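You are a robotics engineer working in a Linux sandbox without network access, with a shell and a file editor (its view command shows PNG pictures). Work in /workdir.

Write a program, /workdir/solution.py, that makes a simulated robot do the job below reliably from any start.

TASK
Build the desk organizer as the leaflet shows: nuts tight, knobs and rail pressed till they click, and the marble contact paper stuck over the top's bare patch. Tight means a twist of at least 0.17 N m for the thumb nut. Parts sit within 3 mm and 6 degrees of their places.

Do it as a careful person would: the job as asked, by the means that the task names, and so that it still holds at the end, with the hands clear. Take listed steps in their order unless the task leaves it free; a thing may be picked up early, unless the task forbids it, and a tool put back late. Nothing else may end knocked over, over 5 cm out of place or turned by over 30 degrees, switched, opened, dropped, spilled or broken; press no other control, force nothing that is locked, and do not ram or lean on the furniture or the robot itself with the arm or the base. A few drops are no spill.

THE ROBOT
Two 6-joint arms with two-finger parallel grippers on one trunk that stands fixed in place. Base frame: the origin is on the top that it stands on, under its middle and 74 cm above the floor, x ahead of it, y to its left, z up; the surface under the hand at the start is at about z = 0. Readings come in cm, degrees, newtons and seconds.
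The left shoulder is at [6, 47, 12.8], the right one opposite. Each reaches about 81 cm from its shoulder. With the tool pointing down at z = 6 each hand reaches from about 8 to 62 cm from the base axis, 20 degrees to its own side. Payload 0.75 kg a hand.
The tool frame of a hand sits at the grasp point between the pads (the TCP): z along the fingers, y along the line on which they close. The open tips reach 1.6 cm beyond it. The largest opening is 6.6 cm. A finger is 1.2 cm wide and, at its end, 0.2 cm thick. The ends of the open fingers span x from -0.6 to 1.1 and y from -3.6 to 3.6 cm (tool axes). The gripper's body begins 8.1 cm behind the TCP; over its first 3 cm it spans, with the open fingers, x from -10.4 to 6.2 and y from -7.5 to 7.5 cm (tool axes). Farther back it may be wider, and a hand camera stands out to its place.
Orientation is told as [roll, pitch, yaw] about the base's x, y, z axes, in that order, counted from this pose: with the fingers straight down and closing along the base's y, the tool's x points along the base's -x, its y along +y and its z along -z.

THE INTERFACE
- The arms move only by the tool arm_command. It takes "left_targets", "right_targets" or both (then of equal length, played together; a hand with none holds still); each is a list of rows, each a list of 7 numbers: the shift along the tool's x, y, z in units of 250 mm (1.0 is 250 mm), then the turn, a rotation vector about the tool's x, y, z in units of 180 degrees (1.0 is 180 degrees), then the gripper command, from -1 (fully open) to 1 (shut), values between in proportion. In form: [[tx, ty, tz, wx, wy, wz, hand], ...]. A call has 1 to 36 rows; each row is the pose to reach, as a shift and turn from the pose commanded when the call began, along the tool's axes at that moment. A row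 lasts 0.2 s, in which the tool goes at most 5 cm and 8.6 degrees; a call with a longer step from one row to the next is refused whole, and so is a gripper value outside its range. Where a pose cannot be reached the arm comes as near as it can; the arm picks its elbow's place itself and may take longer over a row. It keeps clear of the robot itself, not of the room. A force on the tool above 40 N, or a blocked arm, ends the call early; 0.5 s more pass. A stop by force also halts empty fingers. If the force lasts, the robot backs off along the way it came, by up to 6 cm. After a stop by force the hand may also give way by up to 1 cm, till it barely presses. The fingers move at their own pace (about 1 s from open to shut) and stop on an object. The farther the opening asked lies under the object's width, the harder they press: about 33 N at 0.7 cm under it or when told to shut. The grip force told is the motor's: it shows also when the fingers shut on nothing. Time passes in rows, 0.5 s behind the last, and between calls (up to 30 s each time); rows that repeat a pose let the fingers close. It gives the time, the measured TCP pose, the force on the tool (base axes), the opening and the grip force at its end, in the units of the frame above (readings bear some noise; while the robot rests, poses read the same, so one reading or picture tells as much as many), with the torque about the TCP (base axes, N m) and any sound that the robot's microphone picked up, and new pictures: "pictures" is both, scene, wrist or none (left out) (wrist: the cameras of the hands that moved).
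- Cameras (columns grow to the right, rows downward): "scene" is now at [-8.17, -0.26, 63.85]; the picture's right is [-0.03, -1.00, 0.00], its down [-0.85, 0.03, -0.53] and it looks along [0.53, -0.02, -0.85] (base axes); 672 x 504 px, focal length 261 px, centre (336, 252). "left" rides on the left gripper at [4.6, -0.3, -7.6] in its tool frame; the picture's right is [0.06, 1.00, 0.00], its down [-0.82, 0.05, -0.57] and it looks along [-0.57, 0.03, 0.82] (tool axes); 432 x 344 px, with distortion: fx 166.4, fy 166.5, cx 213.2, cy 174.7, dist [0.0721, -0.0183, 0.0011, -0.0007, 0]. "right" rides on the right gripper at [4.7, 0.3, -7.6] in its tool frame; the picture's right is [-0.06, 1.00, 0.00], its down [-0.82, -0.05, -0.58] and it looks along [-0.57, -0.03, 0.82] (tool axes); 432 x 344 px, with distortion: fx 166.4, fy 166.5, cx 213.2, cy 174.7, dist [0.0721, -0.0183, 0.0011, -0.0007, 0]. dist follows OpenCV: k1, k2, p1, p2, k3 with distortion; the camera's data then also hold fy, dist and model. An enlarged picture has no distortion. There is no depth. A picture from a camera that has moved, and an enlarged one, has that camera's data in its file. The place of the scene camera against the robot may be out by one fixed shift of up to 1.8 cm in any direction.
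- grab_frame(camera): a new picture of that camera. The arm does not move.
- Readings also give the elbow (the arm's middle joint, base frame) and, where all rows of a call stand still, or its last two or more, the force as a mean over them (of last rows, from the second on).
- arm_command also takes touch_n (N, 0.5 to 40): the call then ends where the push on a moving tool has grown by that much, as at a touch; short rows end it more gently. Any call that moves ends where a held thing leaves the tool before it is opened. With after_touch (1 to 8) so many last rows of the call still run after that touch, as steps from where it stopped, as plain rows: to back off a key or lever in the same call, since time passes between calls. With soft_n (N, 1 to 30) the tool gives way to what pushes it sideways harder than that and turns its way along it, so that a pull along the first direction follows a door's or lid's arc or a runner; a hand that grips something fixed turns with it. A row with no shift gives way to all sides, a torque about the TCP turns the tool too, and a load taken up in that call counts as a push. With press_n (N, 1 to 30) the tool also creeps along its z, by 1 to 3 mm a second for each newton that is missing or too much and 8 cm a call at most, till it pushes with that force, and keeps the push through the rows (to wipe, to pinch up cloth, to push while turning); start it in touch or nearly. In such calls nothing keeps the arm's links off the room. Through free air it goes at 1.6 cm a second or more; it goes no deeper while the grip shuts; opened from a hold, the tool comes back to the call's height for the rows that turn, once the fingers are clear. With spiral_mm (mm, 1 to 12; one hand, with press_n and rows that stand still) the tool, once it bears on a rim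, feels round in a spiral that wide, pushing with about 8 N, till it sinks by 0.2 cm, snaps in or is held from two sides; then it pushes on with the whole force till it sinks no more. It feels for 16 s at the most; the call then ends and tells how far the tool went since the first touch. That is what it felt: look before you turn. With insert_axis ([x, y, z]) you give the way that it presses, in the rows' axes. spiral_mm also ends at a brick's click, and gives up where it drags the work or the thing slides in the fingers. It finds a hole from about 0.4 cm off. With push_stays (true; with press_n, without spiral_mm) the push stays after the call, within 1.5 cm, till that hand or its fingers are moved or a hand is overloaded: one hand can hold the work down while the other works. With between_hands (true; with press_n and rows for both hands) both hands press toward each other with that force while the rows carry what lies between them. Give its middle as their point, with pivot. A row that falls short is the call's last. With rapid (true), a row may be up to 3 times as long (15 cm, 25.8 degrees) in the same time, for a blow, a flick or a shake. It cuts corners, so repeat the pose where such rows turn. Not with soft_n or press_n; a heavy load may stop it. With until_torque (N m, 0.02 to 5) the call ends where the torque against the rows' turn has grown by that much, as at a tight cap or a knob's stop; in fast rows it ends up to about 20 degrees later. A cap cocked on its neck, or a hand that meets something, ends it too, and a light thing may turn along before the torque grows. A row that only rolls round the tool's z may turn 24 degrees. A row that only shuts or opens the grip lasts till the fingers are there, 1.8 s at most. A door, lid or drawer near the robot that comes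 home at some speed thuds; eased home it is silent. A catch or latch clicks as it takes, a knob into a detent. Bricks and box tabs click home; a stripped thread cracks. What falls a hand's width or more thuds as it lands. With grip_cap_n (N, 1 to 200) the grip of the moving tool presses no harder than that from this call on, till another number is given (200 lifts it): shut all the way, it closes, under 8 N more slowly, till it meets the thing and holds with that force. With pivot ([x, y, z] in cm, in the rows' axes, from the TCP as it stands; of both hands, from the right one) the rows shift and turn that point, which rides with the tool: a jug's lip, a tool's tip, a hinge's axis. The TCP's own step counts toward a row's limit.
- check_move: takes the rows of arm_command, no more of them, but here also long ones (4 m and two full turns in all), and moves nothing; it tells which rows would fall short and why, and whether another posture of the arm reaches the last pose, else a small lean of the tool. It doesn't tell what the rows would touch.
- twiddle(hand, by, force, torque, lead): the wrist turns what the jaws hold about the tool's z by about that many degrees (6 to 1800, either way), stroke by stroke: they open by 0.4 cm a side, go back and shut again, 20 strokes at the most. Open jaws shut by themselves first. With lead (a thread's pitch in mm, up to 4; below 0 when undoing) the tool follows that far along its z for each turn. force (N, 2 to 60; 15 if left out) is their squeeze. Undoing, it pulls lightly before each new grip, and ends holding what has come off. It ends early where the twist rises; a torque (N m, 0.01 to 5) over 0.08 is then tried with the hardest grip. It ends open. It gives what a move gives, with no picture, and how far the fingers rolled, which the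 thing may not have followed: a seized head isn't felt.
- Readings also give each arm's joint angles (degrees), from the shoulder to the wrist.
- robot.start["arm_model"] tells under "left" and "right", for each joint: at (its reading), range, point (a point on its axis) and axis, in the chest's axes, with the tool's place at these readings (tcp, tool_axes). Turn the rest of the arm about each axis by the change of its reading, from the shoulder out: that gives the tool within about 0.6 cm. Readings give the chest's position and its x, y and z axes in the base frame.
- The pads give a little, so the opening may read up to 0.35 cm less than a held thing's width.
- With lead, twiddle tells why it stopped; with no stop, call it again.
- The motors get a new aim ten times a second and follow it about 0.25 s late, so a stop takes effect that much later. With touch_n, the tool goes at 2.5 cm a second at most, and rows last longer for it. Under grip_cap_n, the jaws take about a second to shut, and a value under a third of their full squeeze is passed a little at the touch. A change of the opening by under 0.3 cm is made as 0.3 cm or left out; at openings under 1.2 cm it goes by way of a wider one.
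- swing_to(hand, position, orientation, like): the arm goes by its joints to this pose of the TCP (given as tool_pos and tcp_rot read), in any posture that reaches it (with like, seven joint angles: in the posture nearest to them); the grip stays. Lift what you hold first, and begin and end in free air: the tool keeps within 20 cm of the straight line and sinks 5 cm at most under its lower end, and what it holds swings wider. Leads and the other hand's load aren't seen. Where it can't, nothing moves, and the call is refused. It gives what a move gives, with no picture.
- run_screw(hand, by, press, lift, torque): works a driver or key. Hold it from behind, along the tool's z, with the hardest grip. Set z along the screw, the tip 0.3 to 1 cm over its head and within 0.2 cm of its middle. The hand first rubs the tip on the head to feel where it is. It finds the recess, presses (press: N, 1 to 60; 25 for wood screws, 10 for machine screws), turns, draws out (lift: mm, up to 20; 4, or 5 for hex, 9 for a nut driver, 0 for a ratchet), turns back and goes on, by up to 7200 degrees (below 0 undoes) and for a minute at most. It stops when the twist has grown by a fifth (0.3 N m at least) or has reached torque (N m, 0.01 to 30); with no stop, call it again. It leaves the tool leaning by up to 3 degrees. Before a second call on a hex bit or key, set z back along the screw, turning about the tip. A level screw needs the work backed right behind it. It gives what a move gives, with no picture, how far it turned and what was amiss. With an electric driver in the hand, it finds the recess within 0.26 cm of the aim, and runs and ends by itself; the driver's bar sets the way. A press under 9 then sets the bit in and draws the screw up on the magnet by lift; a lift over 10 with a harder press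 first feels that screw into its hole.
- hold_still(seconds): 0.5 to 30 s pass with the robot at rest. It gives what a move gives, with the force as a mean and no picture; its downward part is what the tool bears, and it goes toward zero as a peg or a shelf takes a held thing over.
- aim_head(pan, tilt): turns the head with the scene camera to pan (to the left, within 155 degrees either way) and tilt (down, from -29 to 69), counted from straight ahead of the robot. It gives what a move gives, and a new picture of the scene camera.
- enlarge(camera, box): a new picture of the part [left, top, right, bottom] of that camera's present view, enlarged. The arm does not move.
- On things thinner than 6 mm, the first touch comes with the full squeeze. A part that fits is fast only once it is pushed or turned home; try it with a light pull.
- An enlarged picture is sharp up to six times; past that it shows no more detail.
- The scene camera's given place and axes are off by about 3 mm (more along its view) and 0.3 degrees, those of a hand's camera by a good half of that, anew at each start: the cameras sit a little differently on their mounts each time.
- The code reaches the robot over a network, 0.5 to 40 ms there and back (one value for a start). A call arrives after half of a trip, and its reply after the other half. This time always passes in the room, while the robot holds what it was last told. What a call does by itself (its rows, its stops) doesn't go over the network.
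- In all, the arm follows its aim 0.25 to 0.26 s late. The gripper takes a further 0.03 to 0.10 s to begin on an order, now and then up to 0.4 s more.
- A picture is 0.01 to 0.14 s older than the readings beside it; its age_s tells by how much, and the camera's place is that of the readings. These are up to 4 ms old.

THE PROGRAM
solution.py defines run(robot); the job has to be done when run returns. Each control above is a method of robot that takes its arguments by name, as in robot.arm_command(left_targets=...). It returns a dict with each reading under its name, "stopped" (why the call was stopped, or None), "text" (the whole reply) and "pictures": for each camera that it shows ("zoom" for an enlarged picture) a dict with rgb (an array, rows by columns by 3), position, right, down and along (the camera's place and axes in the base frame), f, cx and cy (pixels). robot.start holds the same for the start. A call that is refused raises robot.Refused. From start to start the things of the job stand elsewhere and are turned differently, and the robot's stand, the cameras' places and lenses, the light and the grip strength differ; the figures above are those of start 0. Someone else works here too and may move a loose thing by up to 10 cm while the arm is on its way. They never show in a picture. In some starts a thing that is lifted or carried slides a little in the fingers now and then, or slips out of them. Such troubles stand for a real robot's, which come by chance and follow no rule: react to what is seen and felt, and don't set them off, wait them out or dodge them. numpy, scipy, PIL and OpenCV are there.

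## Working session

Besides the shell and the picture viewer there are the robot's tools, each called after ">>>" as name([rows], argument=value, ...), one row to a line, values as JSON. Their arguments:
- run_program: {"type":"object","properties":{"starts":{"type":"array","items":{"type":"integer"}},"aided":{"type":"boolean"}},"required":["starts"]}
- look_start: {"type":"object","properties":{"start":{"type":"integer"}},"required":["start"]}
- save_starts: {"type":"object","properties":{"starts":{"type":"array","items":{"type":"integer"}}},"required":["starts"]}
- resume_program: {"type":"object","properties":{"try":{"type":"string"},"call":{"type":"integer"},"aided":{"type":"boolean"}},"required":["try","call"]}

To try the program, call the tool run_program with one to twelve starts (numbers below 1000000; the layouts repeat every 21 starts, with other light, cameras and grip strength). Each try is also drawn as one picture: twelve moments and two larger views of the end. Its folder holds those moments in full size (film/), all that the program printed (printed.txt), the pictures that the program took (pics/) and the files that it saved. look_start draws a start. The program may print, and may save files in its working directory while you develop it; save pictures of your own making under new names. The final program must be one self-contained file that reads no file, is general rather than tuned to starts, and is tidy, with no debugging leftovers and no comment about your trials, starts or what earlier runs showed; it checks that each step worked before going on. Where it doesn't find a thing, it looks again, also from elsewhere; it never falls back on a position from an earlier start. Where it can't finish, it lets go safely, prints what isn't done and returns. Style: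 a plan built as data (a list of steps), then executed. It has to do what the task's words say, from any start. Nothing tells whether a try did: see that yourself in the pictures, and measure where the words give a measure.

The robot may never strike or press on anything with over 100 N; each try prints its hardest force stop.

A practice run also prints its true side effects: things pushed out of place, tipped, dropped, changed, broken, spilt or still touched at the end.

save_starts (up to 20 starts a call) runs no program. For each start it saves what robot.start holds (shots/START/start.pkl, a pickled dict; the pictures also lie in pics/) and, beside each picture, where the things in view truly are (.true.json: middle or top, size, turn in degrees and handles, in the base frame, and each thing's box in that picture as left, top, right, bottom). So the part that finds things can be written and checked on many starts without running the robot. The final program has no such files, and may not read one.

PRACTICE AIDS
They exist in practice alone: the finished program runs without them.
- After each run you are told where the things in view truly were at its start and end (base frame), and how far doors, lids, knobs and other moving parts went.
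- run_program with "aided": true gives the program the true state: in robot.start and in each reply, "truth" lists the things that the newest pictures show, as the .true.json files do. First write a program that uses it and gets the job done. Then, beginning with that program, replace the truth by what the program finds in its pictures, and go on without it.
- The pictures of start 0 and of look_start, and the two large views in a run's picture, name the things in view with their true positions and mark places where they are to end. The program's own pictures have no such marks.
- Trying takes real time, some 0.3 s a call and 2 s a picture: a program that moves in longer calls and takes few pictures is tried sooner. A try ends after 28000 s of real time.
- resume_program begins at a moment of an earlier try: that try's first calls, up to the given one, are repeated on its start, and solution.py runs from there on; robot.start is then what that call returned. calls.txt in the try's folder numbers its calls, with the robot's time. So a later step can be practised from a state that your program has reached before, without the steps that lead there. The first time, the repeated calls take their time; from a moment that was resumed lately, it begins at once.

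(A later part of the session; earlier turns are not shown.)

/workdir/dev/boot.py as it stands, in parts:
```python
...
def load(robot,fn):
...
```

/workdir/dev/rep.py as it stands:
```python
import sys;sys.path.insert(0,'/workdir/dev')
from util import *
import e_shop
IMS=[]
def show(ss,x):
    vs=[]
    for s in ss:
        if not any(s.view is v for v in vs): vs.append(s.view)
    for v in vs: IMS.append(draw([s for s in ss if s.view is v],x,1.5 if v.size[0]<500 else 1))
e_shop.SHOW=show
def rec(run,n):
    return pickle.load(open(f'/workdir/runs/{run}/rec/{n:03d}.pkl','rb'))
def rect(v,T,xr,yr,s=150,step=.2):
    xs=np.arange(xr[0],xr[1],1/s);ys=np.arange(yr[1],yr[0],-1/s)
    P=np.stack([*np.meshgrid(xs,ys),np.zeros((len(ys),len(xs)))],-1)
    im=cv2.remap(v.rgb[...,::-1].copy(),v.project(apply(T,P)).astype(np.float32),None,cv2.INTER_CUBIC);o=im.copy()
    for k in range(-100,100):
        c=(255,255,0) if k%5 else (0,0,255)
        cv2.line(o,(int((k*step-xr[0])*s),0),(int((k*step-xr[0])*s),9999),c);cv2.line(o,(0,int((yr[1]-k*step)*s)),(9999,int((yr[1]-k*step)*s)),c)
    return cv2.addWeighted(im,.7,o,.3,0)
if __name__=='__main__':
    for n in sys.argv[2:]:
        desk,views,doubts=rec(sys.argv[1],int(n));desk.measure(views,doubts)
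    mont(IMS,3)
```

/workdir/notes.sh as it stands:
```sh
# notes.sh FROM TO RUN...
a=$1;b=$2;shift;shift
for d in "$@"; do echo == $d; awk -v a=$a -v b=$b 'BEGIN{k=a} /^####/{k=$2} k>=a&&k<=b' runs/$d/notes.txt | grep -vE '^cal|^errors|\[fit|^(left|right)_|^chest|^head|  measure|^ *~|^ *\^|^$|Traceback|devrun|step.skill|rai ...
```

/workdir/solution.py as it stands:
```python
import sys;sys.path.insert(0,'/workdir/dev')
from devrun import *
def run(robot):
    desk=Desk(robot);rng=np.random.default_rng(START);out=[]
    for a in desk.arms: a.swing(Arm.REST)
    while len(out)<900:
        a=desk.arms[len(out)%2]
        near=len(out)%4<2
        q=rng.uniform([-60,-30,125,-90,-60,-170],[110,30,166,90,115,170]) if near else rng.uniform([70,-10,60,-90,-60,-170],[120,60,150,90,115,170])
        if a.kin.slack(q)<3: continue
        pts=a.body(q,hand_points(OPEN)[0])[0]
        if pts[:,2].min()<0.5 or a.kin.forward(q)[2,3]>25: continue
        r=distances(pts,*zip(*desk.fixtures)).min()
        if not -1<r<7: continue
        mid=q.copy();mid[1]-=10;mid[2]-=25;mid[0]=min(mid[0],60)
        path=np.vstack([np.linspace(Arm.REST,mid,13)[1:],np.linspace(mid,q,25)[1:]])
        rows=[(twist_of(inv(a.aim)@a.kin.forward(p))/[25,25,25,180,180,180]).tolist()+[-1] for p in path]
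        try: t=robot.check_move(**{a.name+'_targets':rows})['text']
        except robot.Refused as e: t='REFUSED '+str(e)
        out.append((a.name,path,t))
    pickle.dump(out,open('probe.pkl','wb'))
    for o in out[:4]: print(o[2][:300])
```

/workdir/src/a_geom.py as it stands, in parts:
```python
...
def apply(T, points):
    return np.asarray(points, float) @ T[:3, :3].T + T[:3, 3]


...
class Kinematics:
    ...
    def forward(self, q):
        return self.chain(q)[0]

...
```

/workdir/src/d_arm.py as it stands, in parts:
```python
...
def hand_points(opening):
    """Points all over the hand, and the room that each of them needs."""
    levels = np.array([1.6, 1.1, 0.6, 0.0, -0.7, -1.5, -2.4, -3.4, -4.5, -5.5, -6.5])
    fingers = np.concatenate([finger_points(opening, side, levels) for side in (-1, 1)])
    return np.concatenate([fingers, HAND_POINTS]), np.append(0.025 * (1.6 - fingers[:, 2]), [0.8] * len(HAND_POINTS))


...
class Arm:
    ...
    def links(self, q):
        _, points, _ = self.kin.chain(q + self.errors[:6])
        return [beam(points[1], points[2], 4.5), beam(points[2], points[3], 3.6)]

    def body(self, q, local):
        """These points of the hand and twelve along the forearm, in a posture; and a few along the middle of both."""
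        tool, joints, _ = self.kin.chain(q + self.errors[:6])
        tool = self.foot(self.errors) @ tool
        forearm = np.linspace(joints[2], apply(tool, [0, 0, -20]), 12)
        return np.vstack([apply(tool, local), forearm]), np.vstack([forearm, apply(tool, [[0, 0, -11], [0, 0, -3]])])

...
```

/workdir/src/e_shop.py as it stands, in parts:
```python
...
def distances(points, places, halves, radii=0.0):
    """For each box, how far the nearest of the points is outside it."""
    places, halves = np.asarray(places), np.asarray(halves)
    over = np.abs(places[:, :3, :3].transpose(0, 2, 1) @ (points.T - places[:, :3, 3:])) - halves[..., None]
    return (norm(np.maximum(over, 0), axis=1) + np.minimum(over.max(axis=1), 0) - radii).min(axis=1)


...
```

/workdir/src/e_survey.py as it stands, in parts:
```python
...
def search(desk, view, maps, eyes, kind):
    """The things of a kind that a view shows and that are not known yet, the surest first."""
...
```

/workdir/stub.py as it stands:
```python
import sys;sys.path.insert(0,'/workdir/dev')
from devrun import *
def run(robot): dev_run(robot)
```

```bash
cd /workdir; cp stub.py solution.py; cat > /tmp/a.py <<'E'
import sys,re;sys.path.insert(0,'/workdir/dev')
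from rep import *
np.set_printoptions(precision=1,suppress=True,linewidth=200)
out=pickle.load(open('/workdir/runs/050_start0/probe.pkl','rb'))
n,desk=pickle.load(open('/workdir/runs/048_start0/end.pkl','rb'))
for a in desk.arms: a.errors=a.errors*0
import collections
C=collections.Counter();rows=[];free=[]
def feats(a,q):
    local,rad=hand_points(OPEN);rad=np.append(rad,[3.8]*12)
    P=a.body(q,local)[0];k=0 if a is desk.left else 3
    F=desk.fixtures
    own=distances(P,*zip(*F[k:k+3]),rad);tr=distances(P,*zip(*F[6:9]),rad)
    up=distances(P[:-12],*zip(*a.links(q)[:1]),rad[:-12])
    return np.concatenate([own,up,tr])
for name,path,t in out:
    a=getattr(desk,name)
    m=re.search(r'\(row (\d+): ([^;]*);',t)
    C[m and m[2]]+=1
    if m and 'meet' in m[2]:
        k=int(m[1])-1;rows.append((feats(a,path[k]),path[k],name,m[2]))
    if not m: free.append((feats(a,path[-1]),path[-1]))
print(C)
rows.sort(key=lambda r:-r[0].min())
for r in rows[:25]: print(*r)
print(len(rows),np.percentile([r[0].min() for r in rows],[5,25,50,75,95]))
print('free',np.percentile([r[0].min() for r in free],[0,5,25,50,75,95]))
E
python3 /tmp/a.py
```

```text
Counter({None: 518, "the arm would meet the robot's body": 157, 'joint 6 at its end (1 is at the shoulder)': 101, 'the arm is stretched': 48, 'joint 5 at its end (1 is at the shoulder)': 39, "the arm can't take that pose from this posture": 35, 'joint 4, 5 at its end (1 is at the shoulder)': 1, 'joint 4 at its end (1 is at the shoulder)': 1})
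[ 6.6  4.4  5.4  6.4 39.6 41.1 41.9] [  7.9  -4.6 136.7 -15.2  85.3 117.4] right the arm would meet the robot's body
[ 5.3  4.   4.3  5.7 42.8 45.4 46.3] [-41.4  11.  136.3  21.6  91.1  70.9] left the arm would meet the robot's body
[ 6.   4.   5.   6.3 34.2 36.3 37.7] [ 19.3   5.3 133.6 -16.  100.6  29. ] left the arm would meet the robot's body
[ 4.   4.2  5.2  6.  36.7 39.3 40.7] [ 13.5  -4.  139.1 -13.3  84.3  52.9] right the arm would meet the robot's body
[ 3.8  3.3  3.7  4.8 14.1 13.9 14.3] [ 89.3  -7.7 147.2  37.9  79.4  -8.1] left the arm would meet the robot's body
[ 3.7  2.7  3.1  3.9 15.3 16.4 16.8] [ 87.1  17.9 150.3  82.5 102.   84.4] right the arm would meet the robot's body
[ 5.6  2.7  3.4  4.8 40.2 42.5 36.2] [-24.8 -28.6 161.6  25.   29.8 -53.7] right the arm would meet the robot's body
[ 5.1  2.6  2.8  3.2 19.8 21.6 22.9] [ 40.7  16.  137.9  29.3 106.7  -3. ] right the arm would meet the robot's body
[ 3.1  3.   2.5  3.6 16.8 17.8 18.8] [ 82.1 -22.  152.7   9.5  50.9 -81.5] left the arm would meet the robot's body
[ 4.4  2.5  2.8  2.5 37.8 39.6 40.9] [-28.9  17.4 141.4  31.9 113.6 -35.7] right the arm would meet the robot's body
[ 2.4  3.4  4.4  5.4 50.9 53.2 46.5] [-58.9  -1.2 140.3  -9.7  79.1  70.2] right the arm would meet the robot's body
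[ 5.8  2.6  2.4  5.  17.8 18.3 14.2] [113.9  -5.  134.7   6.5  94.5 -48.8] left the arm would meet the robot's body
[ 3.2  3.4  2.3  3.9 32.6 34.4 35.7] [ 19.5 -19.8 147.6  -6.7  62.4 139.8] left the arm would meet the robot's body
[ 5.3  2.6  2.3  4.1 17.8 17.4 17.6] [ 85.3 -22.  146.2 -18.9  78.3 -11.9] right the arm would meet the robot's body
[ 3.8  3.3  2.2  3.1 32.7 34.5 35.9] [  16.4    5.9  143.9  -28.5   94.8 -112. ] right the arm would meet the robot's body
[ 3.6  2.2  2.9  3.6 15.2 16.1 16.7] [ 73.4   6.3 160.1  70.3  80.7 -91.8] left the arm would meet the robot's body
[ 5.7  2.2  3.5  5.8 19.6 19.6 20.7] [ 60.5 -16.  141.2 -13.5  77.8 -33.6] left the arm would meet the robot's body
[ 2.7  2.1  3.   3.9 49.7 51.7 46.2] [-59.1  -1.7 157.5 -64.3  66.6  10.3] left the arm would meet the robot's body
[ 2.   2.7  2.6  3.2 19.9 20.1 20.1] [  99.    12.2  160.3   79.6   80.4 -128.4] left the arm would meet the robot's body
[ 3.   3.2  1.9  3.8 41.3 43.5 39. ] [ -9.7 -24.6 152.2  -7.1  52.7  56.6] right the arm would meet the robot's body
[21.8 20.6 17.9 16.7  9.7  5.3  1.8] [102.6  -9.9 128.3  43.6  23.6 -93.5] right the arm would meet the robot's body
[ 4.7  1.8  3.1  5.4 17.3 17.8 18.8] [ 71.1   1.3 142.1 -32.5  87.8   2.1] left the arm would meet the robot's body
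[ 7.3  6.   1.7  2.7 21.8 21.2 22.2] [ 64.9  -5.1 143.6 -32.9  95.7 -79.7] left the arm would meet the robot's body
[ 6.   2.2  1.6  3.1 30.8 31.7 33. ] [  19.8  -23.8  145.1   -7.    79.7 -104.7] left the arm would meet the robot's body
[ 5.9  2.1  1.6  2.2 15.9 15.9 16.6] [ 92.6   6.8 148.9  50.4  98.   -0. ] right the arm would meet the robot's body
157 [-4.3 -3.1 -1.7  0.6  2.5]
free [-1.8 -0.6  1.4  3.3  4.7  6. ]
```

```bash
cd /workdir; cat >> /tmp/a.py <<'E'
print('---')
for q in ([89.5,22.2,131.3,28,-44.3,-144.4],[80.17,19.05,127.48,.03,-26.81,-126.33],[92.1,56.1,53.2,-56.8,85.2,112.4],[74.5,12.5,145.1,-48.8,104.4,-110.5],[-48.9,-16.3,152.9,39.2,84.5,-50]): print(feats(desk.right,np.array(q)))
tr=[r for r in rows if r[0].argmin()>3];print(len(tr))
for r in tr[:8]: print(*r[:2])
def f2(a,q):
    T=a.kin.forward(q);k=0 if a is desk.left else 3
    P=apply(T,[[0,0,z] for z in (0,-4,-8,-12,-18)])
    return np.array([distances(p[None],*zip(*desk.fixtures[k+1:k+3],a.links(q)[0])).min() for p in P])
own=[r for r in rows if r[0].argmin()<=3]
A=np.array([f2(getattr(desk,r[2]),r[1]) for r in own]);B=np.array([f2(desk.left,r[1]) for r in free])
print(np.percentile(A,[50,80,90,95,100],axis=0));print(np.percentile(B,[0,2,5,10,25],axis=0))
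E
python3 /tmp/a.py | sed -n '/---/,$p'; grep "hand out of reach" runs/049_start{13,14,4}/log.txt | cut -c1-300
```

```text
---
[17.  18.8 16.3 16.8 -0.4 -0.5  1.3]
[19.4 20.1 17.  18.5  0.9  2.5  4. ]
[25.8 23.2 20.5 19.3  2.8  1.7 -0.1]
[ 3.9  2.7  2.6  2.  16.  18.  19.3]
[ 5.7  1.9  0.7  1.2 39.  41.3 39. ]
97
[21.8 20.6 17.9 16.7  9.7  5.3  1.8] [102.6  -9.9 128.3  43.6  23.6 -93.5]
[23.1 22.1 21.2 14.  10.2  7.1  1.1] [114.7  14.2  97.8 -36.3 110.8 -45.9]
[21.  17.5 14.  14.2  8.4  2.3  0.6] [ 93.1  -7.2 139.8 -27.3 -27.3 -37.2]
[33.  27.9 21.5 20.1 19.5 13.8  0.4] [  87.2   10.7  104.5   12.   -51.7 -103.1]
[20.5 18.8 15.4 15.6  1.4 -0.3 -0.8] [107.    3.8 133.   69.2 -27.3  42.2]
[27.3 23.9 20.4 21.   7.5  3.5 -0.8] [ 93.6  50.5  58.8  -1.  -59.9 -34.5]
[13.4 15.1 13.  13.4  1.8 -1.   0.5] [108.1   6.8 139.8  56.  -42.4 124.8]
[26.7 26.1 20.2 19.3  5.7 -0.8 -1.1] [ 81.2   6.1 114.9  58.5  34.7  57.1]
[[ 7.7  8.6  9.1 10.6 13.3]
 [13.2 10.9 10.9 12.1 16.3]
 [15.1 13.3 12.5 13.3 17.4]
 [17.  14.4 12.9 14.5 19. ]
 [20.1 17.3 14.5 15.8 19.6]]
[[ 2.1  3.8  5.9  5.8  6.3]
 [ 4.6  6.3  7.4  8.3  7.6]
 [ 6.2  7.7  8.6  9.5  8.5]
 [ 7.9  9.1 10.2 10.7  9.8]
 [13.  12.3 12.5 12.9 12.9]]
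runs/049_start13/log.txt:969 t1289.1 arm_command {'right_targets': 2}  right hand out of reach, approached as far as the arm can: row 1 (row 1: the arm would meet the robot's body; short by 0.2 cm and 5.0 degrees) | right joints allow a turn about the tool's z of: [60.0, -280.0]
runs/049_start13/log.txt:982 t1311.7 arm_command {'right_targets': 7}  right hand out of reach, approached as far as the arm can: row 5 (row 5: the arm would meet the robot's body; short by 0.4 cm and 6.0 degrees) | right joints allow a turn about the tool's z of: [60.0, -200.0]
runs/049_start14/log.txt:1287 t1607.6 arm_command {'left_targets': 5}  left hand out of reach, approached as far as the arm can: row 4 (row 4: the arm would meet the robot's body; short by 0.2 cm and 6.0 degrees) | left joints allow a turn about the tool's z of: [280.0, -60.0]
runs/049_start4/log.txt:1035 t1345.4 arm_command {'right_targets': 29}  right hand out of reach, approached as far as the arm can: row 19 (row 19: the arm can't take that pose from this posture; short by 2.0 cm and 2.0 degrees) | right joints allow a turn about the tool's z of: [280.0, -230.0] | sto
runs/049_start4/log.txt:1131 t1487.3 arm_command {'right_targets': 2}  right hand out of reach, approached as far as the arm can: row 1 (row 1: the arm would meet the robot's body; short by 0.7 cm and 0.0 degrees) | right joints allow a turn about the tool's z of: [0.0, -40.0] | stops so far: 1, the
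```

```bash
cd /workdir; sed -i "s/|step.skill|raise Tr'/|step.skill|raise Tr|^ *File |return perform|step.bring|step.finish'/" notes.sh; sh notes.sh 14 15 049_start14 | grep -v -E "lined|feel " | cut -c1-130 | head -120
```

```text
== 049_start14
#### 14 press the left knob in call 1136 t 1423.8 real 2805 cpu 130
leg knob True left 2.17 1.0 [76.49 27.97 103.42 13.72 91.36 9.93] [84.43 42.93 74.29 -45.67 87.68 82.58] []
 gripped knob 1.62 [.05 -.11 .03 -.1 -.34 .17]
 seen [-.42 .15 1.39 -.5 4.56 .24]
 seen [-.61 -.03 .84 .11 9.6 -.22]
reach top right .11 [64.12 35.06 65.88 -4.67 63.94 3.51] []
 seen [-.12 -.14 .98 -.77 3.39 -.52]
 felt [-.03 -.12 .44]
 press 6 [23.74 3.06 4.7] [-1.4, -6.9, -1.8] 
 press 10 [23.8 3.13 4.68] [-3.8, -5.3, -2.9] 
 press 14 [23.87 3.12 4.65] [-6.3, -7.1, -2.9] 
 press 17 [23.92 3.14 4.66] [-7.6, -6.1, -2.8] 
 press 20 [23.96 3.16 4.66] [-10.4, -5.6, -2.8] 
 press 23 [23.99 3.18 4.74] [-11.6, -7.8, -2.9] 
 seen [-.1 .01 .3 -1.44 -.09 -.42]
d_arm.Trouble: the knob did not click
 TRUE knob [-7.49 -6.23 4.3] yaw -20 tilt 109 [2.7, 5.9]
 seen [.99 -.07 2.36 .38 -21.31 -.61]
 seen [-.62 . .83 .49 13.77 .77]
reach top right .16 [60.54 36.39 63.76 4.3 67.15 57.31] []
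 seen [-.49 .1 .93 .25 6.89 -.18]
 felt [-.13 -.16 .39]
 press 6 [23.86 3.01 4.72] [-3.3, -1.3, -.2] 
 press 10 [23.87 3.01 4.73] [-5.2, .7, .0] 
 press 14 [23.89 2.99 4.77] [-8.0, -4.0, .7] 
 press 17 [23.9 3. 4.79] [-9.0, -6.8, -1.6] 
 press 20 [23.99 3.08 4.77] [-9.5, 2.3, -.9] 
 press 23 [24.02 3.1 4.78] [-12.1, -3.2, -.8] 
 seen [.07 -.13 .31 -1.06 -2.93 -.62]
d_arm.Trouble: the knob did not click
 TRUE knob [23.98 18.32 1.3] yaw -90 tilt 0 [.0, 2.6]
 TRUE knob [-7.19 -6.23 4.3] yaw -29 tilt 115 [2.6, 6.0]
 seen [.52 -.14 1.68 .07 -10.65 -.21]
 seen [-.36 .02 .89 -.08 13. .58]
reach top right .16 [67.32 37.02 62.58 -13.45 68.5 -50.98] []
 seen [-.3 -.07 .89 .56 3.42 -.3]
 felt [-.03 .14 .31]
 press 6 [23.8 3.28 5.01] [-1.4, 2.2, -1.9] 
 press 10 [23.86 3.29 5.18] [-3.3, 2.4, -.7] 
 press 14 [23.86 3.29 5.19] [-6.2, -1.9, -3.1] 
 press 17 [23.88 3.3 5.21] [-8.8, -1.6, -3.4] 
 press 20 [23.89 3.3 5.22] [-8.9, 1.5, -2.5] 
 press 23 [23.9 3.31 5.23] [-10.1, 1.9, -3.0] 
 seen [.33 .27 .13 .46 1.01 -.9]
d_arm.Trouble: the knob did not click
 TRUE knob [-7.39 -6.13 4.9] yaw -32 tilt 119 [3.1, 6.6]
 self.arm.move(self.tool(shift(z=height + .8)), rest=1)
 return self.play(path, speed, exact=True, **options)
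d_arm.Trouble: the left arm was stopped: it fell short
 TRUE knob [23.98 18.32 1.3] yaw -90 tilt 0 [.0, 2.6]
 TRUE knob [-7.06 -8.12 4.5] yaw -27 tilt 114 [2.8, 6.2]
 seen [-.05 -.09 2.02 1.66 5.06 .57]
 seen [-.1 .01 .95 -.14 2.98 .36]
reach top right .26 [63.87 34.14 67.65 -5.46 63.43 95.5] []
 seen [.01 .14 1.21 -2.56 -4.36 -.64]
 felt [.05 -.01 .63]
 job.feel_in(PEG, .2)
d_arm.Trouble: the knob did not find its way in
 TRUE knob [-7.6 -6.03 4.6] yaw -66 tilt 132 [3.0, 6.2]
 seen [.07 .08 2.03 .6 -.8 .41]
 self.arm.move(T, speed=5)
 return self.play(path, speed, exact=True, **options)
d_arm.Trouble: the left arm was stopped: stopped in row 2 (left hand): the held thing left the tool; the commanded pose is now the
 TRUE knob [23.98 18.32 1.3] yaw -90 tilt 0 [.0, 2.6]
 TRUE knob [-7.1 -5.92 4.2] yaw -45 tilt 166 [2.6, 5.7]
leg knob True right 2.59 1.0 [9.91 50.47 60.84 30.83 97.69 49.61] [85.49 38.88 78.08 -53.87 66.92 106.08] []
 gripped knob 1.62 [.03 .02 .01 -.39 -.01 -.08]
 seen [-.47 -.19 1.38 .9 16.57 -.09]
 seen [.02 .11 .81 -.12 -1.53 .11]
reach top left .0 [58.69 34.55 65.08 2.01 79.52 -3.77] []
 seen [.14 .1 .68 -.17 -2.11 -.01]
 felt [.01 -.21 .13]
 press 6 [24.05 3.28 4.79] [-2.7, 2.1, -1.6] 
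 press 10 [24.15 3.26 5.] [-5.2, -8.4, .3] 
 press 14 [24.18 3.25 5.04] [-5.8, -2.9, -1.8] 
 press 17 [24.18 3.24 5.04] [-8.4, -3.0, -1.5] 
 press 20 [24.19 3.24 5.05] [-9.9, -4.1, -2.3] 
 press 23 [24.2 3.22 5.05] [-10.0, 2.4, -2.9] 
 seen [.3 -.32 .08 -1.98 -.72 2.11]
d_arm.Trouble: the knob did not click
 TRUE knob [-7.36 -8.03 .8] yaw 9 tilt 76 [-.4, 2.0]
 TRUE knob [-7.36 -8.03 .8] yaw 9 tilt 76 [-.4, 2.0]
park knob [27.44 -53.93] [33.5 -42.]
```

```bash
cd /workdir; for d in runs/0[34]*_start*; do [ -f $d/notes.txt ] && awk -v d=$(basename $d) '/^####/{k=$2} (k==14||k==15)&&/^leg knob/{print d, $0} (k==14||k==15)&&/press /&&(/snap/||/press 23/){print "      ",$0}' $d/notes.txt; done | sed 's/  */ /g;s/\[ /[/g;s/ \]/]/g;s/\.[0-9][0-9]* / /g' | cut -c1-130 | head -70
```

```text
045_start0 leg knob True left 2 0 [71 14 118 -29 65 -45.36] [86 25 113 -76 63 152.14] []
 press 17 [25 7 4.68] [-8.5, -6.6, -2.2] heard: snap
045_start0 leg knob True left 2 1 [2 42 75 44 79 63.09] [82 43 69 -46 82 94.16] []
 press 17 [26 -1 4.74] [-8.8, -4.3, 0.2] heard: snap
045_start10 leg knob True right 3 0 [38 45 64 26 78 74.2] [90 54 56 -65 81 108.65] []
045_start9 leg knob True left 2 0 [38 43 66 -31 74 -70.78] [97 20 125 -72 65. 126.68] []
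045_start9 leg knob True left 2 0 [12 35 80 29 43 116.63] [97 20 125 -72 64 126.68] []
045_start9 leg knob True left 2 0 [14 33 85 23 34 135.21] [97 20 125 -72 64 126.68] []
045_start9 leg knob True left 2 0 [14 33 85 23 34 135.23] [97 20 125 -72 64 126.68] []
045_start9 leg knob True left 3 1 [52 47 64 -34 26 49.11] [93 16 121 -56 59 -69.43] []
 press 17 [18 12 4.5] [-7.3, 3.9, -3.6] heard: snap
049_start12 leg knob True left 1 0 [74 5 130 2 71 -1.32] [83. 30 107 -64 74 102.5] []
 press 20 [28 11 4.68] [-10.6, 2.7, -3.3] heard: snap
049_start13 leg knob True right 2 1 [26 52 55 40 97 55.71] [86 51 53 -42 79 104.07] []
 press 14 [21 8 4.58] [-6.9, 13.0, -2.3] heard: snap
049_start13 leg knob True right 2 1 [27 52 56 46 86 67.72] [86 52 55 -41 98 85.1] []
 press 14 [21 1 4.64] [-7.3, 5.5, 0.6] heard: snap
049_start14 leg knob True left 2 1 [76 27 103 13 91 9.93] [84 42 74 -45 87 82.58] []
 press 23 [23 3 4.74] [-11.6, -7.8, -2.9] 
 press 23 [24 3 4.78] [-12.1, -3.2, -0.8] 
 press 23 [23 3 5.23] [-10.1, 1.9, -3.0] 
049_start14 leg knob True right 2 1 [9 50 60 30 97 49.61] [85 38 78 -53 66 106.08] []
 press 23 [24 3 5.05] [-10.0, 2.4, -2.9] 
049_start6 leg knob True right 3 1 [50. 41 76 -49 31 69.4] [80 19 127 0 -26 -126.33] []
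 press 23 [14 1 4.51] [-6.8, -3.7, -9.4] 
 press 23 [14 0 4.66] [-8.2, -6.2, -5.1] 
 press 23 [14 1 4.49] [-6.6, -5.9, -9.5] 
 press 23 [14 1 4.17] [-0.4, 1.4, -3.7] 
049_start7 leg knob True left 2 1 [33 43 73 -26 98 -38.26] [86 19 113 -63 49 134.51] []
 press 17 [21 5 4.99] [-7.4, 2.5, -5.9] heard: snap
049_start7 leg knob True right 3 1 [33 38 84 -27 93 -31.33] [87 52 60 -46 105 77.43] []
 press 17 [21 -2 4.59] [-9.4, -2.8, -1.6] heard: snap
```

```bash
cd /workdir; awk '/^####/{k=$2} k==14' runs/049_start14/notes.txt | grep -E "\[fit|seen|measure knob" | head -16 | cut -c1-120; cat mont.py | head -20
```

```text
  [fit 376 call 1137]
  [fit 377 call 1138]
  measure knob 0.92 [130] [-0. -0. -0. -0. -0.  0.]
  [fit 378 call 1139]
  [fit 379 call 1139]
  [fit 380 call 1140]
  measure knob 0.92 [110] [-0.    0.17 -0.    0.   -0.    0.  ]
  [fit 381 call 1143]
  measure knob 0.98 [105, 108] [-0.11  0.1  -0.    0.   -0.    0.  ]
  [fit 383 call 1153]
  measure knob 0.87 [41, 11] [-0.04 -0.01  0.43  0.09  4.49  0.08]
  seen [-0.42  0.15  1.39 -0.5   4.56  0.24]
  [fit 385 call 1160]
  measure knob 0.88 [22, 1] [-0.07 -0.02  0.05  0.02 10.86 -0.  ]
  seen [-0.61 -0.03  0.84  0.11  9.6  -0.22]
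  [fit 387 call 1169]
import sys,cv2,numpy as np
# mont.py cols scale files...
cols=int(sys.argv[1]);sc=float(sys.argv[2]);fs=sys.argv[3:]
ims=[cv2.imread(f) for f in fs]
H=max(i.shape[0] for i in ims);W=max(i.shape[1] for i in ims)
out=np.zeros((H*((len(ims)+cols-1)//cols),W*cols,3),np.uint8)
for k,(i,f) in enumerate(zip(ims,fs)):
    s=min(H/i.shape[0],W/i.shape[1]); i=cv2.resize(i,None,fx=s,fy=s,interpolation=cv2.INTER_CUBIC)[:H,:W].copy()
    cv2.putText(i,f.split('/')[-1][:-4],(4,int(14/sc)),0,0.45/sc,(0,255,255),max(1,int(1/sc)))
    out[k//cols*H:k//cols*H+i.shape[0],k%cols*W:k%cols*W+i.shape[1]]=i
cv2.imwrite('/workdir/m.png',cv2.resize(out,None,fx=sc,fy=sc,interpolation=cv2.INTER_AREA))
```

```bash
cd /workdir; python3 mont.py 3 0.7 runs/049_start14/fits/{383,384,385,386,387,389}.jpg
```

```text
(no output)
```

View /workdir/m.png

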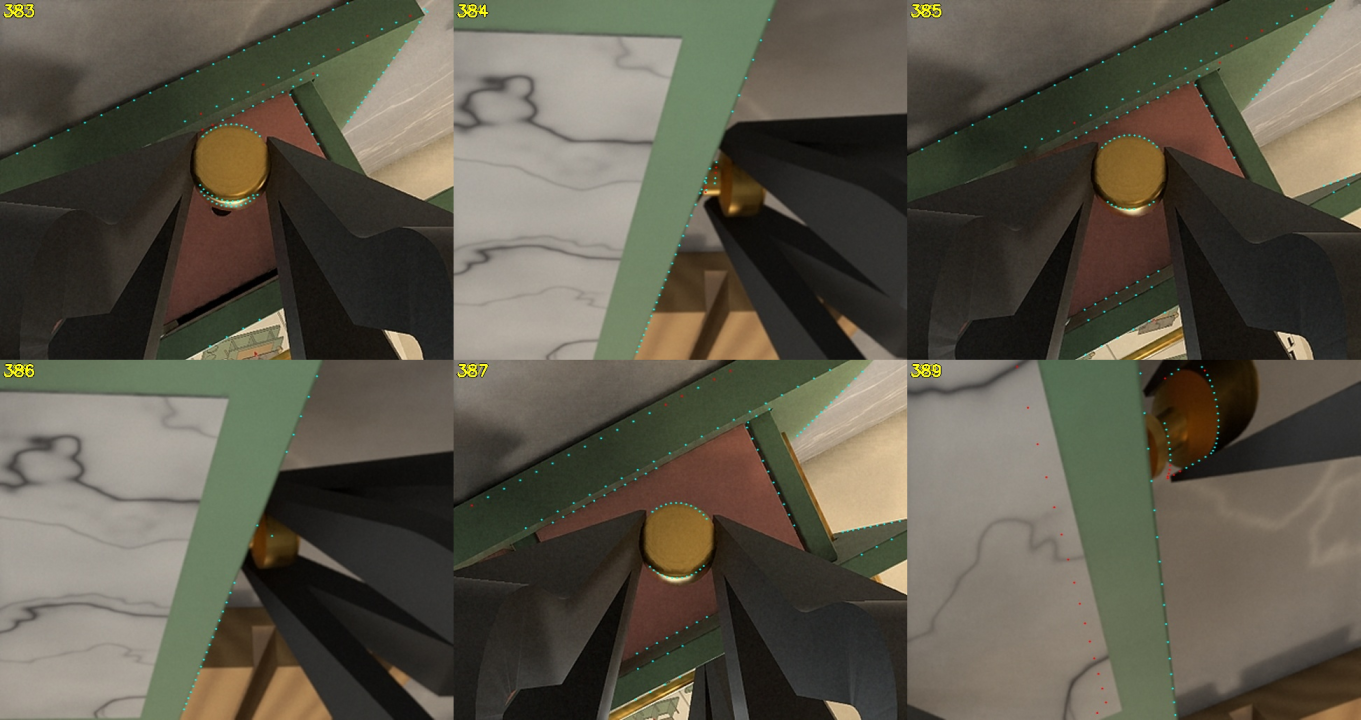

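```bash
cd /workdir; sh notes.sh 7 9 049_start5 049_start11 049_start13 049_start14 | grep -v -E "lined|feel |seen|gripped|reach" | sed 's/\.[0-9][0-9]* / /' | cut -c1-110 | awk '/bite/{b++; if(b>2) next} !/bite/{if(b>2)print "  ..."b" bites"; b=0} {print}' | head -150
```

```text
== 049_start5
#### 7 start the left nut call 328 t 408 real 784 cpu 82
leg nut True right  .0 [89.49 6.66 125.27 -3.36 48.82 -.23] [80.07 45.39 45.52 -3.27 89.77 6.26] []
 felt [- -.11 .48]
 sits nut [ .46 .86] .73
 TRUE nut [19 -20.31 1.1] yaw 165 tilt 0 [.0, 2.1]
 TRUE nut [-13 .05 8.7] yaw -154 tilt 0 [7.6, 9.7]
#### 8 start the right nut call 415 t 521 real 915 cpu 87
leg nut True right 2 .0 [41.95 -4.6 139.4 -3.42 45.69 -137.73] [59.34 24.43 81.74 -3.3 74.42 .66] []
 felt [- -.11 .55]
 sits nut [ .17 .8] .9
 TRUE nut [6 .1 8.7] yaw -139 tilt 0 [7.6, 9.7]
 TRUE nut [-13 -.05 8.7] yaw -153 tilt 0 [7.6, 9.7]
#### 9 tighten the nuts call 494 t 620 real 1054 cpu 91
 bite left -120 .13 .13 2.37 [.06 .05 -.07] 
 bite left -31 .13 .29 2.35 [.07 -.03 -.03] 
  ...6 bites
 if not wind(arm, 25):
 regrip(arm, middle, 90 * (len(bites) % 2) - 160)
d_arm.Trouble: the fingers came off the nut
 TRUE nut [6 -.02 8.7] yaw -141 tilt 0 [7.6, 9.7]
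 bite left -120 .13 .32 2.35 [.34 .16 .08] 
 bite left -31 .13 .35 2.37 [-.07 .14 .14] 
  ...18 bites
 if not wind(arm, 25):
 regrip(arm, middle, 90 * (len(bites) % 2) - 160)
d_arm.Trouble: the fingers came off the nut
 TRUE nut [6 -.03 8.4] yaw 28 tilt 0 [7.4, 9.5]
 TRUE nut [-13 .05 8.4] yaw -92 tilt 0 [7.4, 9.5]
 bite left -121 .13 .36 2.35 [.18 -.01 .15] 
 bite left -30 .13 .37 2.18 [-.32 .3 .12] 
  ...14 bites
 TRUE nut [6 -.07 8.4] yaw 28 tilt 0 [7.4, 9.5]
 TRUE nut [-13 . 8.4] yaw -91 tilt 0 [7.4, 9.5]
== 049_start11
#### 7 start the left nut call 300 t 389 real 781 cpu 96
leg nut False right 3 .0 [9.59 7.35 123.23 .42 49.34 -63.23] [60.96 43.07 62.91 .45 73.88 3.17] []
leg nut True left  .0 [62.14 43.31 62.94 -2.47 73.41 3.26] [64.89 -14.28 131.56 -2.42 62.4 6.88] []
 felt [- -.07 .58]
 sits nut [ .21 .53] .8
 TRUE nut [34. 14 1.1] yaw -105 tilt 0 [.0, 2.1]
 TRUE nut [-13 -.1 8.7] yaw 53 tilt 0 [7.7, 9.8]
#### 8 start the right nut call 404 t 521 real 933 cpu 102
leg nut True right 1 .0 [42.59 11.78 116.65 .46 51.46 44.76] [77.6 36.23 60.67 .49 82.93 4.22] []
 felt [ -.03 .59]
 sits nut [ .17 1.18] .69
 TRUE nut [6 . 8.7] yaw 150 tilt 0 [7.6, 9.7]
 TRUE nut [-13 . 8.7] yaw 53 tilt 0 [7.7, 9.8]
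#### 9 tighten the nuts call 487 t 618 real 1059 cpu 104
 bite left -81 .13 .23 2.38 [-.04 .08 .21] 
 bite left 7 .13 .23 1.06 [.56 1.28 -.2] 
 if not wind(arm, 25):
 regrip(arm, middle, 90 * (len(bites) % 2) - 160)
d_arm.Trouble: the fingers came off the nut
 TRUE nut [6 -.06 8.7] yaw 152 tilt 0 [7.6, 9.7]
 TRUE nut [-13 -.07 8.4] yaw 112 tilt 0 [7.4, 9.5]
 bite left 36 .13 .2 2.35 [-.06 -.12 .04] 
 bite left -32 .13 .36 2.38 [-.07 .04 .1] 
  ...7 bites
 if not wind(arm, 25):
 regrip(arm, middle, 90 * (len(bites) % 2) - 160)
d_arm.Trouble: the fingers missed the nut
 TRUE nut [6 .08 8.6] yaw -107 tilt 0 [7.5, 9.7]
 TRUE nut [-13 -.05 8.4] yaw -58 tilt 0 [7.4, 9.5]
 bite left -121 .13 .34 2.38 [-.02 -.01 .06] 
 bite left -31 .13 .28 2.38 [-.02 -.01 .11] 
  ...7 bites
 if not wind(arm, 25):
 regrip(arm, middle, 90 * (len(bites) % 2) - 160)
d_arm.Trouble: the fingers came off the nut
 TRUE nut [6 -.01 8.6] yaw -105 tilt 0 [7.5, 9.7]
 TRUE nut [-13 -.09 8.4] yaw -57 tilt 0 [7.4, 9.5]
 bite left -121 .13 .19 2.38 [.07 -.02 -.02] 
 bite left -30 .13 .17 2.38 [-.01 .07 -.1] 
  ...14 bites
 TRUE nut [6 -.01 8.6] yaw -142 tilt 0 [7.5, 9.6]
 TRUE nut [-13 .02 8.4] yaw -58 tilt 0 [7.4, 9.5]
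== 049_start13
#### 7 start the left nut call 283 t 366 real 730 cpu 77
leg nut False right 3 .0 [52.71 12.44 115.63 3.67 50.86 -4.07] [79.12 30.91 84.94 3.63 63.06 7.37] []
leg nut True left  .0 [80.62 31.33 84.84 -.81 62.52 4.52] [55.8 10.62 102.06 -.81 66. -5.77] []
 felt [- -.02 .55]
 sits nut [ .28 .36] .79
 TRUE nut [-13 . 8.7] yaw 137 tilt 0 [7.6, 9.7]
 TRUE nut [37 -7.2 1.1] yaw 111 tilt 0 [.0, 2.1]
#### 8 start the right nut call 382 t 495 real 876 cpu 83
leg nut True right  .0 [34.7 -16.99 151.43 3.69 44.52 -37.11] [60.92 24.42 80.61 3.64 73.88 4.3] []
 felt [ .05 .54]
 sits nut [ -.09 2.29] .89
 TRUE nut [-13 -.14 8.7] yaw 138 tilt 0 [7.6, 9.7]
 TRUE nut [6 .02 8.7] yaw -83 tilt 0 [7.6, 9.7]
#### 9 tighten the nuts call 465 t 597 real 1008 cpu 86
 bite left -82 .13 .32 2.34 [.21 .09 .18] 
 bite left -31 .13 .3 2.18 [.11 .2 .02] 
  ...3 bites
 if not wind(arm, 25):
 regrip(arm, middle, 90 * (len(bites) % 2) - 160)
d_arm.Trouble: the fingers came off the nut
 TRUE nut [-13 .13 8.4] yaw -151 tilt 0 [7.4, 9.5]
 TRUE nut [6 -.06 8.7] yaw -82 tilt 0 [7.6, 9.7]
 bite left -121 .13 .36 2.37 [.09 .08 -.04] 
 bite left -32 .13 .33 2.3 [-.26 .13 .03] 
  ...15 bites
 TRUE nut [-13 -.01 8.4] yaw -152 tilt 0 [7.4, 9.5]
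 TRUE nut [6 .06 8.4] yaw 97 tilt 0 [7.4, 9.5]
== 049_start14
#### 7 start the left nut call 323 t 402 real 799 cpu 83
leg nut False right 3 .0 [41.51 -4.85 139.77 -4.26 45.14 -4.34] [81.61 31.86 84.19 -4.24 64.01 5.75] []
leg nut True left  .0 [79.98 31.79 83.68 1.85 63.58 2.83] [55.38 22.04 84.62 1.87 72.4 -6.57] []
 felt [. - .6]
 sits nut [ .25 .78] .86
 TRUE nut [34 -4.3 1.1] yaw -44 tilt 0 [.0, 2.1]
 TRUE nut [-13 -.1 8.7] yaw 99 tilt 0 [7.7, 9.8]
#### 8 start the right nut call 432 t 537 real 960 cpu 88
leg nut True right  .0 [23.58 -7.21 142.42 -4.27 44.84 -7.26] [56.04 20.37 87.84 -4.26 71.86 -5.46] []
 felt [ -.01 .55]
 sits nut [ .1 1.5] .85
 TRUE nut [6 . 8.7] yaw 166 tilt 0 [7.6, 9.7]
 TRUE nut [-13 -.1 8.7] yaw 99 tilt 0 [7.7, 9.8]
#### 9 tighten the nuts call 515 t 631 real 1090 cpu 91
 bite left -42 .13 .2 2.35 [-.1 .14 .09] 
 bite left -31 .13 .27 2.35 [.15 .03 .15] 
  ...31 bites
d_arm.Trouble: a nut does not come up tight
 bite left -120 .13 .24 2.35 [.09 .07 .19] 
 bite left -32 .13 .34 2.35 [.1 -.11 .2] 
  ...14 bites
 TRUE nut [6 .12 8.4] yaw -13 tilt 0 [7.4, 9.5]
 TRUE nut [-13 -.04 8.4] yaw 106 tilt 0 [7.4, 9.5]
```

```bash
cd /workdir; sh notes.sh 9 9 049_start11 | grep -E "bite|Trouble|TRUE" | cut -c1-80 | tail -34; sh notes.sh 9 9 049_start14 | grep -E "bite|Trouble" | cut -d' ' -f3-7 | head -32 | tr '\n' ';'; grep -n -i -E "crack|heard" runs/049_start11/log.txt | cut -c1-100 | head
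```

```text
 bite left -121.64 .13 .3 2.38 [-.06 -.04 .11] 
 bite left -32.21 .13 .34 2.38 [.01 .03 .12] 
 bite right -120.57 .13 .12 2.18 [.12 -.06 -.27] 
 regrip(arm, middle, 90 * (len(bites) % 2) - 160)
d_arm.Trouble: the fingers missed the nut
 TRUE nut [6.81 .08 8.6] yaw -107 tilt 0 [7.5, 9.7]
 TRUE nut [-13.63 -.05 8.4] yaw -58 tilt 0 [7.4, 9.5]
 bite left -121.77 .13 .34 2.38 [-.02 -.01 .06] 
 bite left -31.52 .13 .28 2.38 [-.02 -.01 .11] 
 bite left -121.9 .13 .35 2.38 [.02 -.02 .18] 
 bite left -31.7 .13 .31 2.38 [.04 .01 .17] 
 bite left -120.91 .13 .62 2.22 [.12 -.05 -.39] 
 bite left -32.48 .13 .25 2.38 [-.01 .07 -.08] 
 bite right -120.83 .13 .31 2.06 [.37 .08 .18] 
 regrip(arm, middle, 90 * (len(bites) % 2) - 160)
d_arm.Trouble: the fingers came off the nut
 TRUE nut [6.83 -.01 8.6] yaw -105 tilt 0 [7.5, 9.7]
 TRUE nut [-13.64 -.09 8.4] yaw -57 tilt 0 [7.4, 9.5]
 bite left -121.81 .13 .19 2.38 [.07 -.02 -.02] 
 bite left -30.84 .13 .17 2.38 [-.01 .07 -.1] 
 bite left -120.43 .13 .3 2.38 [.04 .03 .13] 
 bite left -32.39 .13 .21 2.38 [-.09 .09 -.16] 
 bite left -120.19 .13 .25 2.38 [.15 .16 .04] 
 bite left -31.8 .13 .25 2.38 [-. .04 .04] 
 bite left -121.65 .13 .29 2.38 [.11 .03 .08] 
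 bite left -31.44 .13 .26 2.38 [. .04 .11] 
 bite right -120.92 .13 .32 2.36 [.04 .08 .24] 
 bite right -31.77 .13 .33 2.38 [-.03 .07 .13] 
 bite right -121.04 .13 .4 2.36 [.01 -. .07] 
 bite right -32.26 .13 .28 2.38 [-.09 .04 .01] 
 bite right -121.45 .13 .29 2.38 [.09 . .12] 
 bite right -30.96 .13 .28 2.36 [.01 .01 .06] 
 TRUE nut [6.83 -.01 8.6] yaw -142 tilt 0 [7.5, 9.6]
 TRUE nut [-13.55 .02 8.4] yaw -58 tilt 0 [7.4, 9.5]
left -42.79 .13 .2 2.35;left -31.4 .13 .27 2.35;left -121.19 .13 .28 2.35;left -32.37 .13 .25 2.23;left -120.37 .13 .16 2.35;left -32.74 .13 .24 2.35;left -120.4 .13 .23 2.35;right 76.1 .16 .13 2.35;right 126.72 .2 .12 2.35;right -81.9 .2 .15 2.35;right -30.78 .2 .14 2.35;right -81.65 .2 .14 2.35;right -31.9 .2 .22 2.35;right -122.35 .2 .3 2.35;right -30.85 .2 .18 2.38;right -121.11 .2 .2 2.38;right -31.16 .2 .15 2.38;right -121.11 .2 .14 2.38;right -31.8 .2 .14 2.38;right -120.93 .2 .15 2.38;right -31.21 .2 .17 2.38;right -121.32 .2 .13 2.38;right -31.26 .2 .15 2.38;right -121.54 .2 .16 2.38;right -31.39 .2 .17 2.38;right -121.47 .2 .12 2.38;right -31.2 .2 .14 2.38;right -121.84 .2 .12 2.38;right -31.33 .2 .19 2.38;right -121.11 .2 .16 2.38;right -31.4 .2 .15 2.35;nut does not come up;1016:1016 t1313.5 arm_command {'left_targets': 4}  left joints allow a turn about the tool's z of: [
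```

```bash
cd /workdir; sh notes.sh 12 13 049_start4 049_start11 | grep -v -E "lined|feel |^ *(job|self|return|desk|arm)\b" | cut -c1-150 | head -110
```

```text
== 049_start4
#### 12 slide the left drawer in call 856 t 1052.1 real 2172 cpu 107
leg drawer True right 3.93 2.29 [-18.11 43.89 68.29 31.27 109.48 31.51] [88.18 3.74 131.23 -61.62 30.86 95.38] []
 gripped drawer .28 [-.03 -.05 .06 .1 -.13 -.06]
 seen [.48 .39 11.27 -.03 .21 -.07]
 seen [.15 .29 10.29 .04 5.37 -.18]
d_arm.Trouble: the drawer or its seat is not to be seen
 TRUE drawer [36.45 -.44 4.9] yaw 128 tilt 0 [.0, 9.7]
 TRUE drawer [-7.3 -9.66 4.2] yaw 6 tilt 90 [1.9, 6.6]
d_arm.Trouble: the drawer or its seat is not to be seen
 TRUE drawer [36.45 -.44 4.9] yaw 128 tilt 0 [.0, 9.7]
 TRUE drawer [-7.1 -11.62 4.3] yaw 0 tilt 90 [1.9, 6.7]
d_arm.Trouble: the drawer or its seat is not to be seen
 TRUE drawer [36.45 -.44 4.9] yaw 128 tilt 0 [.0, 9.7]
 TRUE drawer [-7.52 -11.67 4.3] yaw 0 tilt 90 [1.9, 6.7]
 seen [.41 .45 10.97 -.27 .92 .39]
d_arm.Trouble: the drawer or its seat is not to be seen
 TRUE drawer [36.45 -.44 4.9] yaw 128 tilt 0 [.0, 9.7]
 TRUE drawer [-7.61 -10.82 4.3] yaw 5 tilt 90 [1.9, 6.7]
park drawer [27.3 -52.11] [26. -42.]
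leg drawer True right 3.31 1.94 [44.43 16.76 124.18 -34.79 90.02 150.19] [84.84 7.16 121.97 -35.99 35.57 -107.97] []
 gripped drawer .28 [-.08 .01 .09 .09 .13 .12]
 seen [.08 .26 11.33 1.48 .47 -.05]
 seen [.26 .46 10.11 -.89 4.7 .27]
 seen [.12 .12 7.47 -.14 .02 .32]
 sits drawer [.39 6.35 3.55] .72
reach drawer right 2.5 [89.52 8.09 116.32 -19.43 44.92 62.04] []
reach drawer right 1.62 [96.84 14.23 128.12 -81.05 41.26 -145.49] []
 sits drawer [.02 -.02 .09] .88
 TRUE drawer [36.52 .28 4.9] yaw 130 tilt 0 [.0, 9.7]
 TRUE drawer [-7.46 -.26 4.] yaw 1 tilt 90 [1.6, 6.3]
#### 13 slide the right drawer in call 992 t 1278.3 real 2481 cpu 129
leg drawer True right 5.32 2.29 [26.58 5.41 135.16 -92.73 30.05 -58.76] [86.38 6.85 126.84 -58.99 34.1 95.77] []
d_arm.Trouble: the right arm was stopped: stopped in row 3 (right hand): the force on the tool passed its limit at 52 N (the readings are from after t
 TRUE drawer [36.58 .36 4.9] yaw 130 tilt 0 [.0, 9.7]
 TRUE drawer [-7.46 -.26 4.] yaw 1 tilt 90 [1.6, 6.3]
leg drawer True right 5.15 2.29 [27.65 4.91 135.84 88.12 -30.3 121.48] [86.38 6.84 126.85 -58.99 34.1 95.77] []
 gripped drawer .28 [-.1 .02 -.01 -.36 -.2 -.16]
d_arm.Trouble: the drawer or its seat is not to be seen
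 TRUE drawer [.55 -11.56 4.4] yaw 0 tilt 90 [2.0, 6.7]
 TRUE drawer [-7.46 -.26 4.] yaw 1 tilt 90 [1.6, 6.3]
d_arm.Trouble: the right arm was stopped: it fell short
 TRUE drawer [.54 .22 27.] yaw 20 tilt 115 [21.3, 32.7]
 TRUE drawer [-7.46 -.26 4.] yaw 1 tilt 90 [1.6, 6.3]
d_arm.Trouble: the drawer or its seat is not to be seen
 TRUE drawer [.83 -11.52 4.2] yaw 0 tilt 90 [1.8, 6.6]
 TRUE drawer [-7.46 -.26 4.] yaw 1 tilt 90 [1.6, 6.3]
 seen [-.2 .21 10.92 -.45 .23 .01]
d_arm.Trouble: the drawer or its seat is not to be seen
 TRUE drawer [1.19 -11.04 4.3] yaw 5 tilt 90 [1.9, 6.7]
 TRUE drawer [-7.46 -.26 4.] yaw 1 tilt 90 [1.6, 6.3]
park drawer [24.6 -57.9] [24.5 -42.]
leg drawer True right 1.3 .11 [62.97 25.84 132.88 -40.42 105.91 -107.81] [77.83 14.99 104.27 -9.02 71.14 -47.45] []
 gripped drawer .84 [.06 .07 .09 .4 .14 .39]
 seen [-.48 .49 11.21 -.29 .04 -.7]
d_arm.Trouble: the drawer or its seat is not to be seen
 TRUE drawer [1.14 -10.62 4.4] yaw 5 tilt 90 [2.0, 6.7]
 TRUE drawer [-7.46 -.26 4.] yaw 1 tilt 90 [1.6, 6.3]
d_arm.Trouble: the drawer or its seat is not to be seen
 TRUE drawer [.53 -11.42 4.3] yaw 1 tilt 90 [1.9, 6.8]
 TRUE drawer [-7.46 -.26 4.] yaw 1 tilt 90 [1.6, 6.3]
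 TRUE drawer [42.17 -32.78 32.4] yaw -150 tilt 92 [28.9, 35.9]
 TRUE drawer [-7.46 -.26 4.] yaw 1 tilt 90 [1.6, 6.3]
park drawer [24.67 -58.95] [24.5 -42.]
== 049_start11
#### 12 slide the left drawer in call 1021 t 1318.7 real 2130 cpu 133
leg drawer True left 3.4 1.94 [46.47 52.51 56.75 63.59 40.51 -82.93] [105.9 -6.94 139.98 -37.85 57.66 -55.77] []
 gripped drawer .3 [-.02 -.06 .04 .15 .12 -.35]
 seen [-.15 .47 11.32 .75 .52 .04]
 seen [.17 .26 10.42 -.04 4.47 -.34]
 seen [.03 .44 7.22 .38 .38 .37]
 sits drawer [.36 6.2 2.67] .8
reach drawer left 1.87 [112.87 .49 130.86 -35.09 61.91 38.03] []
reach drawer left 1.11 [116.55 11.75 132.48 -52.78 68.15 56.29] []
 sits drawer [. -.05 .3] .92
 TRUE drawer [40.73 36.99 4.9] yaw 86 tilt 0 [.0, 9.7]
 TRUE drawer [-7.42 -.15 4.] yaw 0 tilt 90 [1.6, 6.3]
#### 13 slide the right drawer in call 1063 t 1388.3 real 2220 cpu 139
leg drawer False right 4.75 .0 [17.99 24.72 79.95 .41 75.26 29.79] [60.64 39.44 54.65 .44 85.77 102.86] []
 gripped drawer 4.66 [.05 -.07 .16 .37 .08 -.17]
leg drawer True left 1.57 .11 [38.39 42.12 94.68 96.54 81.34 -45.31] [86.94 -.19 125.23 1.31 39.82 -9.42] []
 gripped drawer .84 [-.12 -.05 .07 .27 -.37 .]
 seen [-.22 .51 11.21 .03 -.15 -.53]
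 seen [.28 .34 10.33 -.03 5.64 -.47]
 seen [.26 .44 8.2 -.29 1.52 .28]
 sits drawer [.58 5.53 .35] .78
 tried drawer .75 [12.56 11.18 2.] [('drawer', .71), ('drawer', .69), ('drawer', .77), ('drawer', .65)]
 tried drawer .64 [10.29 10.94 2.] [('drawer', .68), ('drawer', .55), ('drawer', .32)]
 tried drawer .48 [-3.6 -59.54 2.] [('drawer', .3), ('drawer', .32), ('drawer', .42), ('drawer', .37), ('drawer', .28), ('drawer', .24)]
 tried drawer .47 [37.81 -68.12 2.] [('drawer', .26), ('drawer', .21)]
 tried drawer .46 [-5.29 -61.87 2.] [('drawer', .39), ('drawer', .44), ('drawer', .36)]
 tried drawer .45 [-2.49 -64.81 2.] [('drawer', .51), ('drawer', .51)]
 inspect(desk, step, 8.0)
d_arm.Trouble: the drawer is not to be seen in its place
 TRUE drawer [.67 -10.19 3.2] yaw 0 tilt 101 [.0, 6.4]
 TRUE drawer [-7.42 -.18 4.] yaw 0 tilt 90 [1.6, 6.3]
leg drawer False left 4.77 .0 [83.55 8.05 105.22 -2.43 66.35 79.8] [87.77 -3.94 120.32 -2.43 63.22 -51.15] []
 gripped drawer .0 [.08 -.03 -.05 .2 -.14 -.28]
 pick(desk, part, take)
d_arm.Trouble: the fingers missed the drawer
 TRUE drawer [.67 -10.19 3.2] yaw 0 tilt 101 [.0, 6.4]
 TRUE drawer [-7.42 -.18 4.] yaw 0 tilt 90 [1.6, 6.3]
leg drawer False left 4.7 .0 [84.54 7.72 105.68 -2.44 66.22 -98.77] [87.01 -4.7 121.19 -2.43 63.12 148.09] []
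 tried drawer .85 [10.13 11.13 2.] [('drawer', .66), ('drawer', .58), ('drawer', .54), ('drawer', .57)]
 tried drawer .55 [12.49 10.18 2.] [('drawer', .52), ('drawer', .58), ('drawer', .41), ('drawer', .45), ('drawer', .51), ('drawer', .39)]
 tried drawer .4 [12.34 18.54 2.] [('drawer', .17)]
 tried drawer .38 [16.86 12.12 2.] [('drawer', .34), ('drawer', .43), ('drawer', .48), ('drawer', .32)]
 tried drawer .37 [19.53 11.87 2.] [('drawer', .42)]
 tried drawer .35 [14.45 12.88 2.] [('drawer', .46), ('drawer', .44), ('drawer', .44), ('drawer', .45), ('drawer', .51)]
 pick(desk, part, take)
```

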